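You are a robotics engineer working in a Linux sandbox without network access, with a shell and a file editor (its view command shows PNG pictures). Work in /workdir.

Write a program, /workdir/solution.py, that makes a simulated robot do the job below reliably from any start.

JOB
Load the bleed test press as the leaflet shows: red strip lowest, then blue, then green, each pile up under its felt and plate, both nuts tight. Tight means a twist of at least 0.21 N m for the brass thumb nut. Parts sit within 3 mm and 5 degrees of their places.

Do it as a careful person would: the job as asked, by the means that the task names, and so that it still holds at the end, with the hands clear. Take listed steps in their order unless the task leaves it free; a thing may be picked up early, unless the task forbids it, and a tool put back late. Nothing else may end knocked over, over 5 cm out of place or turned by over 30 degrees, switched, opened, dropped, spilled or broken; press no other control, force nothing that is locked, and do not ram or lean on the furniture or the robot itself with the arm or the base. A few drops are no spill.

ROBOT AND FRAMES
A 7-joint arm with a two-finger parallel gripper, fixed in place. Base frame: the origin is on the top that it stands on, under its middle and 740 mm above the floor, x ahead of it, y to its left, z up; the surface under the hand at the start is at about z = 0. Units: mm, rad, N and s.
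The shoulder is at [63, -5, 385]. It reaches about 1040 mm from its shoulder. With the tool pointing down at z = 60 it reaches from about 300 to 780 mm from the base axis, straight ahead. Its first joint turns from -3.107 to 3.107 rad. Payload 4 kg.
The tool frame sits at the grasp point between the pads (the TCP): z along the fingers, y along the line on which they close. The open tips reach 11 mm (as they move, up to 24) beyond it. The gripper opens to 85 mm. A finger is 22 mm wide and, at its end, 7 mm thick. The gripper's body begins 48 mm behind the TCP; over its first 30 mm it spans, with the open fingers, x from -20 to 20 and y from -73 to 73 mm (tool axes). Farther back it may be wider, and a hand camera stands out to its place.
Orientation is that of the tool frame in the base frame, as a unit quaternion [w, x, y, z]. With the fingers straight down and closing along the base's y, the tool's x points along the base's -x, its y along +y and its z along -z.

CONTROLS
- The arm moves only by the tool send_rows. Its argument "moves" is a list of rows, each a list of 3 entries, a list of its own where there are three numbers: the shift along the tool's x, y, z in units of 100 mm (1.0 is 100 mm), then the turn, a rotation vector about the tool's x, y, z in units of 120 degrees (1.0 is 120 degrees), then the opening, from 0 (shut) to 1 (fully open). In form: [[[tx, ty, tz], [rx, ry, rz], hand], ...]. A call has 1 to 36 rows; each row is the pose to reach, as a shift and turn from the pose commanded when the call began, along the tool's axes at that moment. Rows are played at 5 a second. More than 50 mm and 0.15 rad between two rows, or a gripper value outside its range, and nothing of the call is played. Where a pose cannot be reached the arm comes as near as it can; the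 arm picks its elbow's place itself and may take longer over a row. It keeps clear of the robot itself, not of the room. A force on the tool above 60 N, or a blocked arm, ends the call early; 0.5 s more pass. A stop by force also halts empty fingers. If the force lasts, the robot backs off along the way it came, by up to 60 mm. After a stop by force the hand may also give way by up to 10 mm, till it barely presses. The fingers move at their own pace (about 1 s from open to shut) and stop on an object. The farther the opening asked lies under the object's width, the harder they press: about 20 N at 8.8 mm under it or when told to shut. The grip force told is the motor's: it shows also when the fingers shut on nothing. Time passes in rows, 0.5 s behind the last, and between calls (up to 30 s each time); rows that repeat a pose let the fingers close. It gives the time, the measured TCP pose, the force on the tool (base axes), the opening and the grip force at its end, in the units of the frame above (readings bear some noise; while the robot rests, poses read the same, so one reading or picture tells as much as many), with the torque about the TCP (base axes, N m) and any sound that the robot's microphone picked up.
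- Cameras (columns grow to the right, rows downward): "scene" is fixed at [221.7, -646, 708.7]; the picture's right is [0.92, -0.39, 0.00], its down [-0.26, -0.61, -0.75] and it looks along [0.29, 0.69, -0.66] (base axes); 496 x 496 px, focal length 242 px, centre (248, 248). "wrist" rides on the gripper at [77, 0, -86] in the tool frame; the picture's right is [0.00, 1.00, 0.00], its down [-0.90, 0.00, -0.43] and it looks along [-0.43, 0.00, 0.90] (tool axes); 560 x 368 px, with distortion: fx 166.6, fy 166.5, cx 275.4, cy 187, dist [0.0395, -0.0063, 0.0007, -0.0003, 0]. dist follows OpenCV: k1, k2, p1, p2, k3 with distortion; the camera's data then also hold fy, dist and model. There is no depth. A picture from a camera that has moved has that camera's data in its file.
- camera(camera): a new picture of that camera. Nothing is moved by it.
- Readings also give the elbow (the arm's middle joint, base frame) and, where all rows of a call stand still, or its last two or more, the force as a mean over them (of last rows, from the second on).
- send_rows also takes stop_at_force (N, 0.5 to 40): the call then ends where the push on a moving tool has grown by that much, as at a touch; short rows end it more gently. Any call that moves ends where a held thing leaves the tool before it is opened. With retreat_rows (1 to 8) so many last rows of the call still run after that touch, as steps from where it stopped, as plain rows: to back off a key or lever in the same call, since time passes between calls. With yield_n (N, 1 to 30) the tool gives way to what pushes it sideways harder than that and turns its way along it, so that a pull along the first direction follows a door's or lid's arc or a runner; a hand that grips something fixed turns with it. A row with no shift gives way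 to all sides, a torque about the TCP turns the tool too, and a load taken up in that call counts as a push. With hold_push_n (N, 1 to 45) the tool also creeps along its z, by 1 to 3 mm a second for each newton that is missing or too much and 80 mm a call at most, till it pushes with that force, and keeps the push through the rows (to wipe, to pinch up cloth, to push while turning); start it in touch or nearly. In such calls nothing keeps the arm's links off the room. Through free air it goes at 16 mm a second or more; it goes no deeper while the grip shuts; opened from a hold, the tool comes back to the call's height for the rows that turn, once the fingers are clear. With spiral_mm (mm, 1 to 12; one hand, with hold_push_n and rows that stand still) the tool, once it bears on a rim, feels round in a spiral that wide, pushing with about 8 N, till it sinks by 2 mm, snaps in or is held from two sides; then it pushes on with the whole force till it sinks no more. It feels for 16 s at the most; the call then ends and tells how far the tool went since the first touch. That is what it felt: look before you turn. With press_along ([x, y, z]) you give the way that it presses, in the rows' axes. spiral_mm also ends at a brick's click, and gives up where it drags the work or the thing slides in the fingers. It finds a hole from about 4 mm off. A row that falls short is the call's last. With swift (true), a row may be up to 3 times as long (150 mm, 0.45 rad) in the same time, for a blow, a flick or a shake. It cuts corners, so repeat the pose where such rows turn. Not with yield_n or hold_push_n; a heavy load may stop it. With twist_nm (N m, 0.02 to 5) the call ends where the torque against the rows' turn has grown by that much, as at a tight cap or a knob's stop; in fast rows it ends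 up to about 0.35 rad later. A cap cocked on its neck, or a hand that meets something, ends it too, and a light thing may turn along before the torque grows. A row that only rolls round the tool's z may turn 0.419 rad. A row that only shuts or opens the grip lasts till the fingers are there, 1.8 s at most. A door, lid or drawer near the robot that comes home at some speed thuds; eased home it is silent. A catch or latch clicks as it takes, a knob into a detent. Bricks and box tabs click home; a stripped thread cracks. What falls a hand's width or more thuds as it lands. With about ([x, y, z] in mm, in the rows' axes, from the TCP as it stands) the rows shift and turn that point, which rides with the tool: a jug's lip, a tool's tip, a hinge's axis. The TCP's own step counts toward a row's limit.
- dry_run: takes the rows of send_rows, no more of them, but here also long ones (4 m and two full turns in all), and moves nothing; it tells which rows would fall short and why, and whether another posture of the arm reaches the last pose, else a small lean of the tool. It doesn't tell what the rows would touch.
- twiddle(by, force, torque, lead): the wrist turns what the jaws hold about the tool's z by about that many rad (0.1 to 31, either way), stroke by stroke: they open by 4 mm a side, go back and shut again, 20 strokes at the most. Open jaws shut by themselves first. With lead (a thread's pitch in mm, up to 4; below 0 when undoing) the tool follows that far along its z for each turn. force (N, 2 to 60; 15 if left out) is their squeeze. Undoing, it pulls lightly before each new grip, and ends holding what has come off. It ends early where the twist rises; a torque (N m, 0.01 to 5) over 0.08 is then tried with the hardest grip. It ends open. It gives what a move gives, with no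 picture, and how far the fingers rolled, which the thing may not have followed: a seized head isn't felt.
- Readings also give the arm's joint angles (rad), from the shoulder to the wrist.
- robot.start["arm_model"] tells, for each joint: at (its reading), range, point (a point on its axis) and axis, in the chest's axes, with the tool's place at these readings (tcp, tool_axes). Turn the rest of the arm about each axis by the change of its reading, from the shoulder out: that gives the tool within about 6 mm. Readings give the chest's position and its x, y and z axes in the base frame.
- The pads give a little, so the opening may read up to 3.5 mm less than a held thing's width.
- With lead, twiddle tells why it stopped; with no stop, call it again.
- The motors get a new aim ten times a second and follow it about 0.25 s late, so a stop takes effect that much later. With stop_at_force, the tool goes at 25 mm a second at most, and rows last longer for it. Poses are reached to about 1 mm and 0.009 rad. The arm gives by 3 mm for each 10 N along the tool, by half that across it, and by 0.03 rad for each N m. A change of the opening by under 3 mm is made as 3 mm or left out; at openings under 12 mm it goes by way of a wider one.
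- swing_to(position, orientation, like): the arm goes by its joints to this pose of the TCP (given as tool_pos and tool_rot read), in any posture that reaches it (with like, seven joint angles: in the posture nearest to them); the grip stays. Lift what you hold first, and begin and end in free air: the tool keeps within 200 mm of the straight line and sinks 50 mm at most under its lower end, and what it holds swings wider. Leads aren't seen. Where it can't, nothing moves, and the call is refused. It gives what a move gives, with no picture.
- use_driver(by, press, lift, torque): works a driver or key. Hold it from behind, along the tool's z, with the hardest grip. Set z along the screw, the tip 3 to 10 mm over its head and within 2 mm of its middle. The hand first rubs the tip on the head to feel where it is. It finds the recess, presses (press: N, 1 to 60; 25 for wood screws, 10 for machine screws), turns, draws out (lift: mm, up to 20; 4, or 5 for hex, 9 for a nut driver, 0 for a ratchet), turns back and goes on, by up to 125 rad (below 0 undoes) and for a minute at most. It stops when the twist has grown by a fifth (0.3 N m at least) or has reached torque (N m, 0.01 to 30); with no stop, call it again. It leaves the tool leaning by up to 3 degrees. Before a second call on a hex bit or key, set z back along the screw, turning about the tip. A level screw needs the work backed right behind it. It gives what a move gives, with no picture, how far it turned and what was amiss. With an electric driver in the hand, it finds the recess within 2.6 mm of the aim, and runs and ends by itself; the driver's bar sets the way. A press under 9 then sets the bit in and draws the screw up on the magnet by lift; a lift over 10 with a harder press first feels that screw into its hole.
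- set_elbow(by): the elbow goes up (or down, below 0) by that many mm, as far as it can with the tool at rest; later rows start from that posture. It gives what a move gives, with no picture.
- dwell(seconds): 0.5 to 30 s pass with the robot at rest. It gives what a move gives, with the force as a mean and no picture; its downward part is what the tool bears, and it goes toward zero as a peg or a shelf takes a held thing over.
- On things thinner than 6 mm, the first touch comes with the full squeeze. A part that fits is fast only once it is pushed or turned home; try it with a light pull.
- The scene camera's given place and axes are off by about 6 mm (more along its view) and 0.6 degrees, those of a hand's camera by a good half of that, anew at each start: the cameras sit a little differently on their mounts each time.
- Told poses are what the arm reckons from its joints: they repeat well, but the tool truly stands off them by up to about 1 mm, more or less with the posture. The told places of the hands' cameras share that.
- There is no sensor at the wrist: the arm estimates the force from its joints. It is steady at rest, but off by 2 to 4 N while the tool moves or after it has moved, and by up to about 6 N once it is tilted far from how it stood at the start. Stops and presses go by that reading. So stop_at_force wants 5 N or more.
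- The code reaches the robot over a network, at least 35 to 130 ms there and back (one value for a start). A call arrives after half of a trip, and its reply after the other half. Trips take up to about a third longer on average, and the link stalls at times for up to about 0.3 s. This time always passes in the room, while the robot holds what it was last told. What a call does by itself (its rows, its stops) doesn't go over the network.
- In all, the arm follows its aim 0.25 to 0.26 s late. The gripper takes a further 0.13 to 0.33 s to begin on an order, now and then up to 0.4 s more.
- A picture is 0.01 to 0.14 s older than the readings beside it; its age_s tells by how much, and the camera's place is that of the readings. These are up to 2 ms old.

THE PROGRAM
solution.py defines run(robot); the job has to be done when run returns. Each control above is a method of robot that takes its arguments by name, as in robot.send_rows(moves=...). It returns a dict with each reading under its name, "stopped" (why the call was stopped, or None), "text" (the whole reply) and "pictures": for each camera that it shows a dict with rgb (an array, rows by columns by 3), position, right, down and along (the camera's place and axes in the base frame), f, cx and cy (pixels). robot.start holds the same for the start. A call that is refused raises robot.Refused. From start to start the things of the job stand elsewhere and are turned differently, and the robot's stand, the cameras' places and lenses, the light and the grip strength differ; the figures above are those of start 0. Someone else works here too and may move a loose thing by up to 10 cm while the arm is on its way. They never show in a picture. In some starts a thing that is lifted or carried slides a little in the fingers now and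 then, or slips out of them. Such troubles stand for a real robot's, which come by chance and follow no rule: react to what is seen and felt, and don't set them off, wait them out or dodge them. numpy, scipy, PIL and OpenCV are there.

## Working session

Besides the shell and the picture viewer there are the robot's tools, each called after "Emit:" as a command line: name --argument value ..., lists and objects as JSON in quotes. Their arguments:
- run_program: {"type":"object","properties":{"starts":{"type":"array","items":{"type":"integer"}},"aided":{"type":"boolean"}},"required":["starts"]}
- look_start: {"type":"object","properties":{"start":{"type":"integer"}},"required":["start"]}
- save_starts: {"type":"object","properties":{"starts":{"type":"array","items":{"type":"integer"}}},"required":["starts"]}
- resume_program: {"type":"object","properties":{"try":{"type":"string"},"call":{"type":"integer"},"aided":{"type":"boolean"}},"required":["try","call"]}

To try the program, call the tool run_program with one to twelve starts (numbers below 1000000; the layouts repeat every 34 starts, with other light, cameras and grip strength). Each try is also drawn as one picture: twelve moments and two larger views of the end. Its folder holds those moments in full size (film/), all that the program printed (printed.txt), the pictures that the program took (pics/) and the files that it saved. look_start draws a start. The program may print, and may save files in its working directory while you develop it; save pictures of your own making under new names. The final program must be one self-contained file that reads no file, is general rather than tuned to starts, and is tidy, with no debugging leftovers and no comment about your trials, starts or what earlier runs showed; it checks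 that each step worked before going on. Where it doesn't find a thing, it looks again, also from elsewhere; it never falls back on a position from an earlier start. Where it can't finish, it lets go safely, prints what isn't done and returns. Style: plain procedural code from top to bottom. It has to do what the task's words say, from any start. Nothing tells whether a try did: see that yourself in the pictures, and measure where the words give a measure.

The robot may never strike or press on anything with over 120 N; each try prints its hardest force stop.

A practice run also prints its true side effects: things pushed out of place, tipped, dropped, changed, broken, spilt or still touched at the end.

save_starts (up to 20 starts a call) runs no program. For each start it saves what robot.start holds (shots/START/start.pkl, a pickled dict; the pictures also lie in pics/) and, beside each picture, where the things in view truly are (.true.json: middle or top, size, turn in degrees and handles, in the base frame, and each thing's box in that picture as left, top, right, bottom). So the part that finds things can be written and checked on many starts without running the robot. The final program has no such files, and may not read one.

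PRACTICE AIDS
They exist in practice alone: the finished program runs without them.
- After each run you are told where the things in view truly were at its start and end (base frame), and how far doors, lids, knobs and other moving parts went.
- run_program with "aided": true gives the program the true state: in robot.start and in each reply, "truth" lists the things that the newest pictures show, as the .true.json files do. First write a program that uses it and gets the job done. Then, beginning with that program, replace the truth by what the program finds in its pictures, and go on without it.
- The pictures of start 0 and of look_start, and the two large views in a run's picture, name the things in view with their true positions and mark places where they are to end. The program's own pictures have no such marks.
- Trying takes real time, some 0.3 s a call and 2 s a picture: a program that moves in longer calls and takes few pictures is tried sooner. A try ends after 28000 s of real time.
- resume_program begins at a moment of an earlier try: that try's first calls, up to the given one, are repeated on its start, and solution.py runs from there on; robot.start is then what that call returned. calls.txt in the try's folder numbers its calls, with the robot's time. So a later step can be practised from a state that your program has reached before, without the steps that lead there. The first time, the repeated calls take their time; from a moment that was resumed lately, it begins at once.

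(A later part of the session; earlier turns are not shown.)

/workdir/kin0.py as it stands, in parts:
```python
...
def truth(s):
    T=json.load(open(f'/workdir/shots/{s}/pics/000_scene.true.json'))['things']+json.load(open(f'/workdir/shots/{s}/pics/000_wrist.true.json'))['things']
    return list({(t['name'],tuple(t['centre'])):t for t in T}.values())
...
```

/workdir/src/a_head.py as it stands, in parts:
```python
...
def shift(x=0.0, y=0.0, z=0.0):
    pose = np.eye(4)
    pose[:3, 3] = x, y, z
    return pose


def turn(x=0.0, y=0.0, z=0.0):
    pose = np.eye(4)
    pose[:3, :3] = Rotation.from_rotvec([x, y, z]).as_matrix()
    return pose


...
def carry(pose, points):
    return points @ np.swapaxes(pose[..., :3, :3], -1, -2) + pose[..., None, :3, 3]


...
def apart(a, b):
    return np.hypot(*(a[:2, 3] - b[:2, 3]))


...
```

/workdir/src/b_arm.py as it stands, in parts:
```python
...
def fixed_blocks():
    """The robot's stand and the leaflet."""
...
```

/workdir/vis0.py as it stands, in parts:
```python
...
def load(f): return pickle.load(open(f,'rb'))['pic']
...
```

View /workdir/pics/a.png

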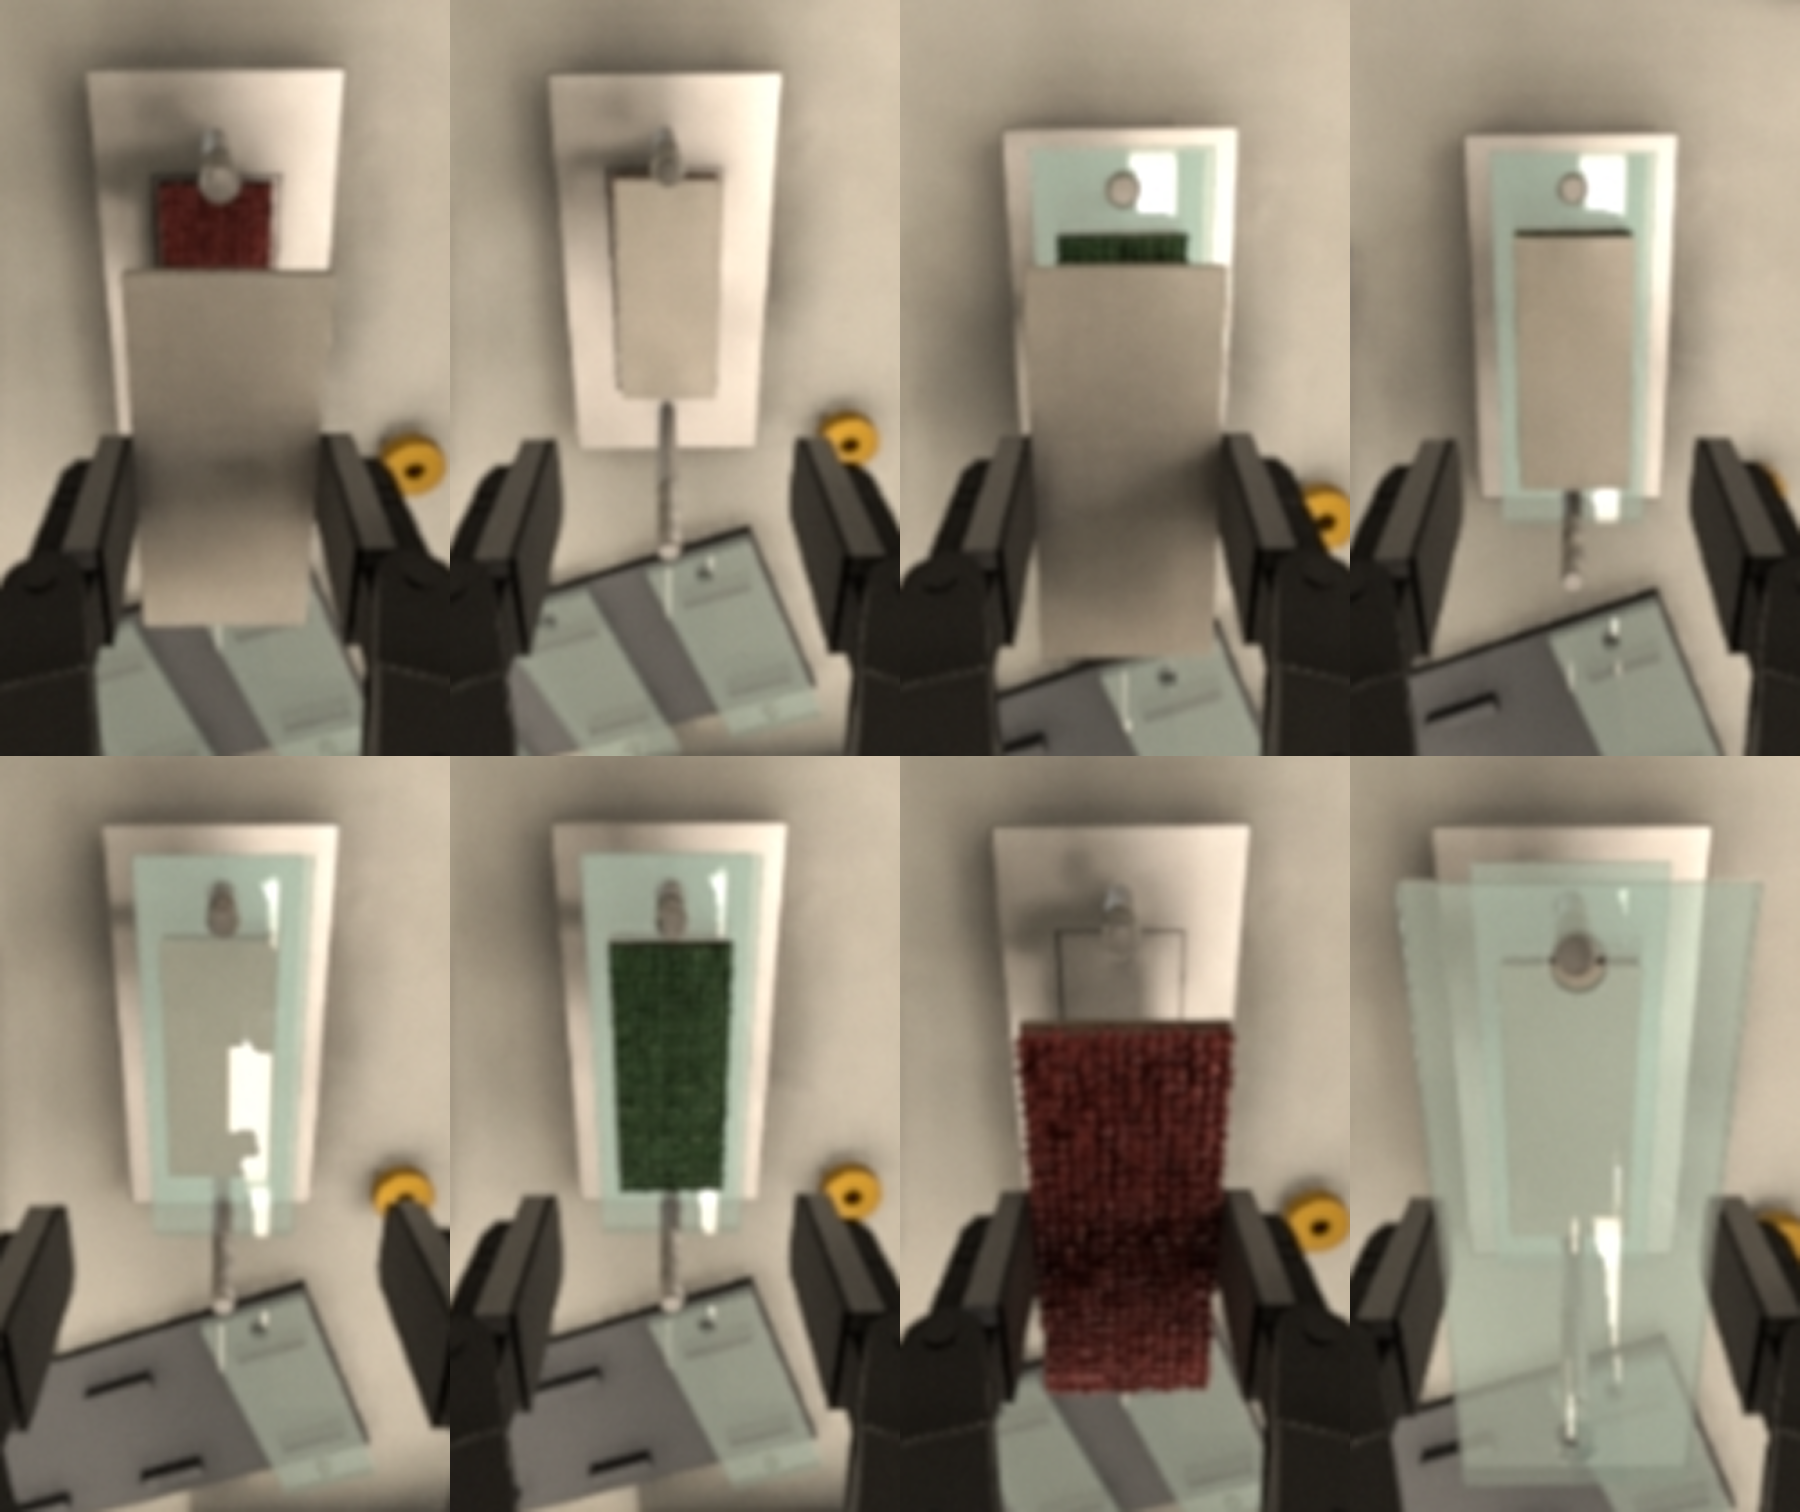

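```bash
cd /workdir/src; cat > d_see.py <<'EOF'
# ---------------------------------------------------------------- pictures

def as_view(picture, opening=None):
    """A picture with its camera, its colours scaled to the table's. The hand's camera comes with the opening."""
    pose = shift(*picture["position"])
    pose[:3, :3] = Rotation.from_matrix(np.c_[picture["right"], picture["down"], picture["along"]]).as_matrix()
    rgb = picture["rgb"][..., :3].astype(np.float32)
    light = rgb.sum(-1)
    rgb /= np.median(rgb[light >= np.median(light)], axis=0)
    return Record(rgb=rgb, pose=pose, opening=opening, centre=np.array([picture["cx"], picture["cy"]]),
                  focal=np.array([picture["f"], picture.get("fy", picture["f"])]), dist=picture.get("dist", np.zeros(5)))


def look(camera="wrist"):
    picture = job.robot.camera(camera=camera)["pictures"][camera]
    return as_view(picture, job.opening if camera == "wrist" else None)


def camera_pose(view):
    return view.pose if view.opening is None else view.pose @ job.eye


def project(view, points, camera=None):
    local = carry(inv(camera_pose(view) if camera is None else camera), points)
    x, y = np.moveaxis(np.clip(local[..., :2] / np.maximum(local[..., 2:], 1e-3), -2.5, 2.5), -1, 0)
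    k1, k2, p1, p2, k3 = view.dist
    r2 = x * x + y * y
    gain = 1 + r2 * (k1 + r2 * (k2 + r2 * k3))
    bent = [x * gain + 2 * p1 * x * y + p2 * (r2 + 2 * x * x), y * gain + p1 * (r2 + 2 * y * y) + 2 * p2 * x * y]
    return np.stack(bent, -1) * view.focal + view.centre


def in_sight(view, points, blocks=()):
    """Which points the picture shows, with neither the fingers nor the blocks in front."""
    pixels = project(view, points)
    seen = np.all((pixels > 4) & (pixels < np.array(view.rgb.shape[1::-1]) - 5), -1)
    if view.opening is not None:
        aside, down = np.abs(pixels[..., 0] - view.centre[0] - 2), pixels[..., 1]
        seen &= (down < 200) | (down < 290) & (aside < min(0.68 * view.opening, 36))
    for pose, half in blocks:
        start = carry(inv(pose), camera_pose(view)[None, :3, 3])
        way = carry(inv(pose), points) - start + 1e-9
        one, other = (-half - start) / way, (half - start) / way
        seen &= np.maximum(np.minimum(one, other).max(-1), 0) > np.minimum(np.maximum(one, other).min(-1), 1)
    return seen


def sample(image, pixels):
    pixels = pixels.astype(np.float32)
    return cv2.remap(image, pixels[..., 0], pixels[..., 1], cv2.INTER_LINEAR, borderMode=cv2.BORDER_REPLICATE)


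def ramp(value, low, high):
    return np.clip((value - low) / (high - low), 0, 1)


def likeness(kind, rgb):
    """How well colours suit a kind of thing, from 0 to 1."""
    light = rgb.mean(-1)
    red, green, blue = np.moveaxis(rgb / (3 * light[..., None] + 0.1), -1, 0)
    if kind == "red strip":
        return ramp(red - np.maximum(green, blue), 0.04, 0.14)
    if kind == "green strip":
        return ramp(green - np.maximum(red, blue), 0.015, 0.06)
    if kind in ("blue strip", "bar"):
        return ramp(blue - np.maximum(red, green), 0.04, 0.09)
    if kind == "nut":
        return ramp(np.minimum(red, green) - blue, 0.04, 0.11)
    if kind == "plate":
        return ramp(green - red, 0.012, 0.026) * ramp(blue - green, 0.06, 0.04) * ramp(light, 0.4, 0.55)
    return ramp(light, 0.55, 0.8) * ramp(np.abs(green - red), 0.03, 0.018) * ramp(np.abs(blue - red), 0.08, 0.05)


# ---------------------------------------------------------------- finding things roughly

def from_above(views, kind, centre, span, height, blocks):
    """Maps, in 2 mm cells of a level plane, of the likeness to a kind and of the direction of edges."""
    steps = np.arange(-span, span + 1, 2.0)
    points = np.stack(np.broadcast_arrays(centre[0] + steps, centre[1] + steps[:, None], height), -1)
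    total, weight = 0, 1e-3
    for view in views:
        rgb = sample(view.rgb, project(view, points))
        seen = in_sight(view, points[::3, ::3], blocks).astype(np.float32)
        seen = cv2.resize(seen, rgb.shape[:2]) / np.sum((points - view.pose[:3, 3]) ** 2, -1) * 1e6
        dx, dy = (cv2.Sobel(rgb, -1, *order) / 8 for order in ((1, 0), (0, 1)))
        xx, yy, xy = (cv2.GaussianBlur((a * b).sum(-1), (0, 0), 0.8) for a, b in ((dx, dx), (dy, dy), (dx, dy)))
        energy = xx + yy + 0.001
        total = total + seen * np.array([likeness(kind, rgb), (xx - yy) / energy, 2 * xy / energy])
        weight = weight + seen
    return points, (total / weight).astype(np.float32)


def match(maps, kind, yaw):
    """How well a thing at this yaw suits each cell: its colour inside, none of it around, and edges on its outline."""
    length, width, _ = KINDS[kind].size
    steps = np.arange(-(length // 4 + 12), length // 4 + 13) * 2.0
    u = np.abs(steps * np.cos(yaw) + steps[:, None] * np.sin(yaw))
    v = np.abs(steps[:, None] * np.cos(yaw) - steps * np.sin(yaw))
    out = np.hypot(u, v) - length / 2 if kind == "nut" else np.maximum(u - length / 2, v - width / 2)
    inside, around = out < -1, (out > 1) & (out < 8)
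    colour = inside / inside.sum() - around / around.sum() * (kind != "press")
    colour = cv2.filter2D(maps[0], -1, colour)
    if kind == "nut":
        return colour
    outline = 0
    for a, b in [(length, width)] + [(94.6, 44.2)] * (kind == "press"):
        outline = outline + 1.5 * ramp(np.abs(u - a / 2), 3, 0) * (v < b / 2) - ramp(np.abs(v - b / 2), 3, 0) * (u < a / 2)
    edges = cv2.filter2D(np.cos(2 * yaw) * maps[1] + np.sin(2 * yaw) * maps[2], -1, outline / np.abs(outline).sum())
    return edges * (0.5 + 0.5 * colour) if kind == "press" else colour * (0.6 + 0.4 * edges)


def spot(views, kind, centre, span, underside, blocks=(), count=1):
    """The best places for a kind of thing around a centre, as (score, pose)."""
    length, width, height = KINDS[kind].size
    points, maps = from_above(views, kind, centre, span + length // 2 + 10, underside + height, blocks)
    yaws = [0.0] if kind == "nut" else np.radians(np.arange(0, 180, 4))
    scores = np.array([match(maps, kind, yaw) for yaw in yaws])
    best = np.where(np.linalg.norm(points[..., :2] - centre[:2], axis=-1) <= span, scores.max(0), -1)
    found = []
    for _ in range(count):
        cell = np.unravel_index(np.argmax(best), best.shape)
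        pose = shift(*points[cell][:2], underside) @ turn(z=yaws[np.argmax(scores[:, cell[0], cell[1]])])
        found.append((best[cell], pose))
        local = np.abs(carry(inv(pose), points))
        best[(local[..., 0] < 0.9 * length) & (local[..., 1] < 0.9 * width)] = -1
    return found


EOF
cd ..; cat > dev.py <<'EOF'
import sys,time,os,glob,pickle
os.environ['OMP_NUM_THREADS']='1'
exec(''.join(open(f).read() for f in sorted(glob.glob('/workdir/src/[a-y]_*.py'))))
from kin0 import truth
np.set_printoptions(precision=2,suppress=True,linewidth=200)
NM={'red carpet strip':'red strip','blue carpet strip':'blue strip','green carpet strip':'green strip','white felt pad':'felt','clear press plate':'plate','blue pressure bar':'bar','brass thumb nut':'nut','bleed test press':'press'}
PT=lambda t:shift(*t['centre'][:2],t['foot_top_z'][0])@turn(z=np.radians(t['yaw']))
EOF
cat > t1.py <<'EOF'
exec(open('dev.py').read())
job.eye=np.eye(4); job.leaflet=None
for s in map(int,sys.argv[1:]):
    st=pickle.load(open(f'shots/{s}/start.pkl','rb')); T=truth(s); t0=time.time()
    views=[as_view(st['pictures']['scene']),as_view(st['pictures']['wrist'],85)]
    out=[]
    for kind,n in (('red strip',1),('green strip',1),('blue strip',1),('felt',3),('plate',3),('press',1)):
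        tr=[PT(t) for t in T if NM.get(t['name'])==kind]
        f=spot(views,kind,np.array(st['tool_pos']),550,KINDS[kind].rest,fixed_blocks(),n+1)
        out.append(kind[:3]+' '+' '.join('%.2f%s'%(sc,'*' if any(apart(p,q)<30 for q in tr) else '') for sc,p in f))
    print(s,' | '.join(out),'%.0fs'%(time.time()-t0),flush=True)
EOF
(python3 t1.py $(seq 0 16) & python3 t1.py $(seq 17 33); wait) | sort -n
```

```text
0 red 0.49* 0.10 | gre 0.54* 0.06 | blu 0.65* 0.59 | fel 0.52* 0.47* 0.46* 0.33 | pla 0.60* 0.51* 0.43* 0.26 | pre 0.62* 0.37 12s
1 red 0.47* 0.32 | gre 0.58* 0.06 | blu 0.59* 0.55 | fel 0.45* 0.44* 0.38 0.33 | pla 0.63* 0.56* 0.37* 0.19 | pre 0.44* 0.41 12s
2 red 0.51* 0.39 | gre 0.55* 0.05 | blu 0.62 0.52 | fel 0.35 0.33 0.29 0.28 | pla 0.67* 0.66* 0.60* 0.16 | pre 0.49 0.40 12s
3 red 0.43* 0.22 | gre 0.53* 0.05 | blu 0.58 0.56* | fel 0.47* 0.44* 0.35* 0.33 | pla 0.72* 0.67* 0.41* 0.22 | pre 0.49* 0.39 11s
4 red 0.65* 0.09 | gre 0.64* 0.04 | blu 0.79* 0.73 | fel 0.81* 0.63* 0.49* 0.39 | pla 0.65* 0.49* 0.47* 0.09 | pre 0.66* 0.36 11s
5 red 0.70* 0.25 | gre 0.55* 0.07 | blu 0.71* 0.44 | fel 0.66* 0.57* 0.42* 0.37 | pla 0.56* 0.55* 0.51* 0.33 | pre 0.52* 0.32 11s
6 red 0.44* 0.07 | gre 0.52* 0.05 | blu 0.57* 0.57 | fel 0.58* 0.57* 0.55* 0.39 | pla 0.63* 0.58* 0.47* 0.07 | pre 0.70* 0.39 11s
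7 red 0.68* 0.10 | gre 0.74* 0.03 | blu 0.75* 0.33 | fel 0.79* 0.79* 0.58* 0.39 | pla 0.81* 0.81* 0.77* 0.04 | pre 0.80* 0.37 11s
8 red 0.70* 0.13 | gre 0.71* 0.04 | blu 0.73 0.70* | fel 0.79* 0.77* 0.51* 0.33 | pla 0.72* 0.65* 0.61* 0.07 | pre 0.57* 0.40 12s
9 red 0.43* 0.26 | gre 0.58* 0.04 | blu 0.61 0.48* | fel 0.56* 0.44* 0.43* 0.41 | pla 0.65* 0.61* 0.58* 0.07 | pre 0.44* 0.33 11s
10 red 0.73* 0.24 | gre 0.65* 0.05 | blu 0.72* 0.58 | fel 0.66* 0.55* 0.48* 0.39 | pla 0.61* 0.57* 0.53* 0.06 | pre 0.74* 0.47 11s
11 red 0.69* 0.07 | gre 0.70* 0.03 | blu 0.66* 0.59 | fel 0.64* 0.63* 0.54* 0.33 | pla 0.37* 0.33* 0.29* 0.11 | pre 0.78* 0.37 11s
12 red 0.81* 0.11 | gre 0.75* 0.04 | blu 0.79* 0.44 | fel 0.84* 0.84* 0.56* 0.39 | pla 0.68* 0.59* 0.50* 0.06 | pre 0.70* 0.32 10s
13 red 0.65* 0.06 | gre 0.62* 0.06 | blu 0.62* 0.53 | fel 0.67* 0.51* 0.39 0.37 | pla 0.48* 0.46* 0.37* 0.05 | pre 0.47* 0.35 11s
14 red 0.51* 0.09* | gre 0.55* 0.05 | blu 0.66 0.62* | fel 0.57* 0.56* 0.44* 0.38 | pla 0.73* 0.71* 0.51* 0.15 | pre 0.46* 0.37 11s
15 red 0.65* 0.23 | gre 0.66* 0.20 | blu 0.66* 0.59 | fel 0.71* 0.68* 0.44* 0.38 | pla 0.74* 0.71* 0.67* 0.07 | pre 0.58 0.30 11s
16 red 0.71* 0.05 | gre 0.65* 0.06 | blu 0.76* 0.65 | fel 0.72* 0.72* 0.51* 0.38 | pla 0.49* 0.45* 0.40* 0.11 | pre 0.82* 0.40 11s
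17 red 0.47* 0.39 | gre 0.55* 0.04 | blu 0.52 0.46* | fel 0.33 0.32 0.31 0.30 | pla 0.72* 0.66* 0.50* 0.12 | pre 0.38* 0.36 11s
18 red 0.52* 0.07 | gre 0.38* 0.15 | blu 0.66 0.51* | fel 0.40* 0.37* 0.35 0.35 | pla 0.52* 0.44* 0.37* 0.16 | pre 0.34 0.33 11s
19 red 0.42* 0.32 | gre 0.44* 0.07 | blu 0.48 0.44* | fel 0.41* 0.40 0.40* 0.36* | pla 0.70* 0.69* 0.53* 0.37 | pre 0.43* 0.35 11s
20 red 0.85* 0.24 | gre 0.81* 0.28 | blu 0.81* 0.56 | fel 0.74* 0.70* 0.51* 0.45 | pla 0.79* 0.76* 0.62* 0.09 | pre 0.47 0.31 12s
21 red 0.46* 0.10 | gre 0.55* 0.06 | blu 0.62 0.55* | fel 0.52* 0.51* 0.50* 0.44 | pla 0.75* 0.72* 0.63* 0.17 | pre 0.73* 0.36 11s
22 red 0.39* 0.35 | gre 0.50* 0.04 | blu 0.59 0.53* | fel 0.58* 0.54* 0.41 0.34 | pla 0.67* 0.65* 0.63* 0.10 | pre 0.41* 0.32 11s
23 red 0.40* 0.11 | gre 0.43* 0.07 | blu 0.57 0.56* | fel 0.47* 0.43* 0.43* 0.36 | pla 0.70* 0.66* 0.61* 0.25 | pre 0.64* 0.40 11s
24 red 0.63* 0.11 | gre 0.63* 0.03 | blu 0.65* 0.53 | fel 0.43* 0.37* 0.36* 0.34 | pla 0.53* 0.36* 0.28* 0.14 | pre 0.54* 0.34 11s
25 red 0.61* 0.29 | gre 0.54* 0.04 | blu 0.59* 0.46 | fel 0.43* 0.36 0.36 0.36 | pla 0.61* 0.61* 0.40* 0.15 | pre 0.43 0.40 12s
26 red 0.70* 0.24 | gre 0.71* 0.04 | blu 0.68* 0.51 | fel 0.60* 0.57* 0.53* 0.39 | pla 0.76* 0.70* 0.69* 0.07 | pre 0.57* 0.35 11s
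27 red 0.47* 0.22 | gre 0.51* 0.05 | blu 0.61 0.57* | fel 0.64* 0.51* 0.48 0.38* | pla 0.72* 0.70* 0.68* 0.16 | pre 0.60* 0.35 11s
28 red 0.68* 0.11 | gre 0.68* 0.05 | blu 0.67* 0.45 | fel 0.79* 0.70* 0.66* 0.35 | pla 0.49* 0.48* 0.48* 0.06 | pre 0.63* 0.38 11s
29 red 0.62* 0.07 | gre 0.62* 0.04 | blu 0.57* 0.45 | fel 0.66* 0.65* 0.57* 0.40 | pla 0.69* 0.64* 0.63* 0.07 | pre 0.70* 0.31 10s
30 red 0.68* 0.08 | gre 0.72* 0.04 | blu 0.66* 0.52 | fel 0.71* 0.69* 0.66* 0.41 | pla 0.81* 0.81* 0.77* 0.12 | pre 0.77* 0.34 10s
31 red 0.71* 0.08 | gre 0.68* 0.05 | blu 0.63 0.43 | fel 0.67* 0.58* 0.45 0.41 | pla 0.53* 0.45* 0.41* 0.06 | pre 0.79* 0.36 11s
32 red 0.40* 0.17* | gre 0.48* 0.04 | blu 0.61 0.52* | fel 0.52* 0.51* 0.48* 0.35 | pla 0.64* 0.61* 0.61* 0.27 | pre 0.56* 0.34 11s
33 red 0.41* 0.17* | gre 0.45* 0.07 | blu 0.66 0.61* | fel 0.55* 0.54* 0.50* 0.44 | pla 0.67* 0.66* 0.55* 0.18 | pre 0.70* 0.39 11s
```

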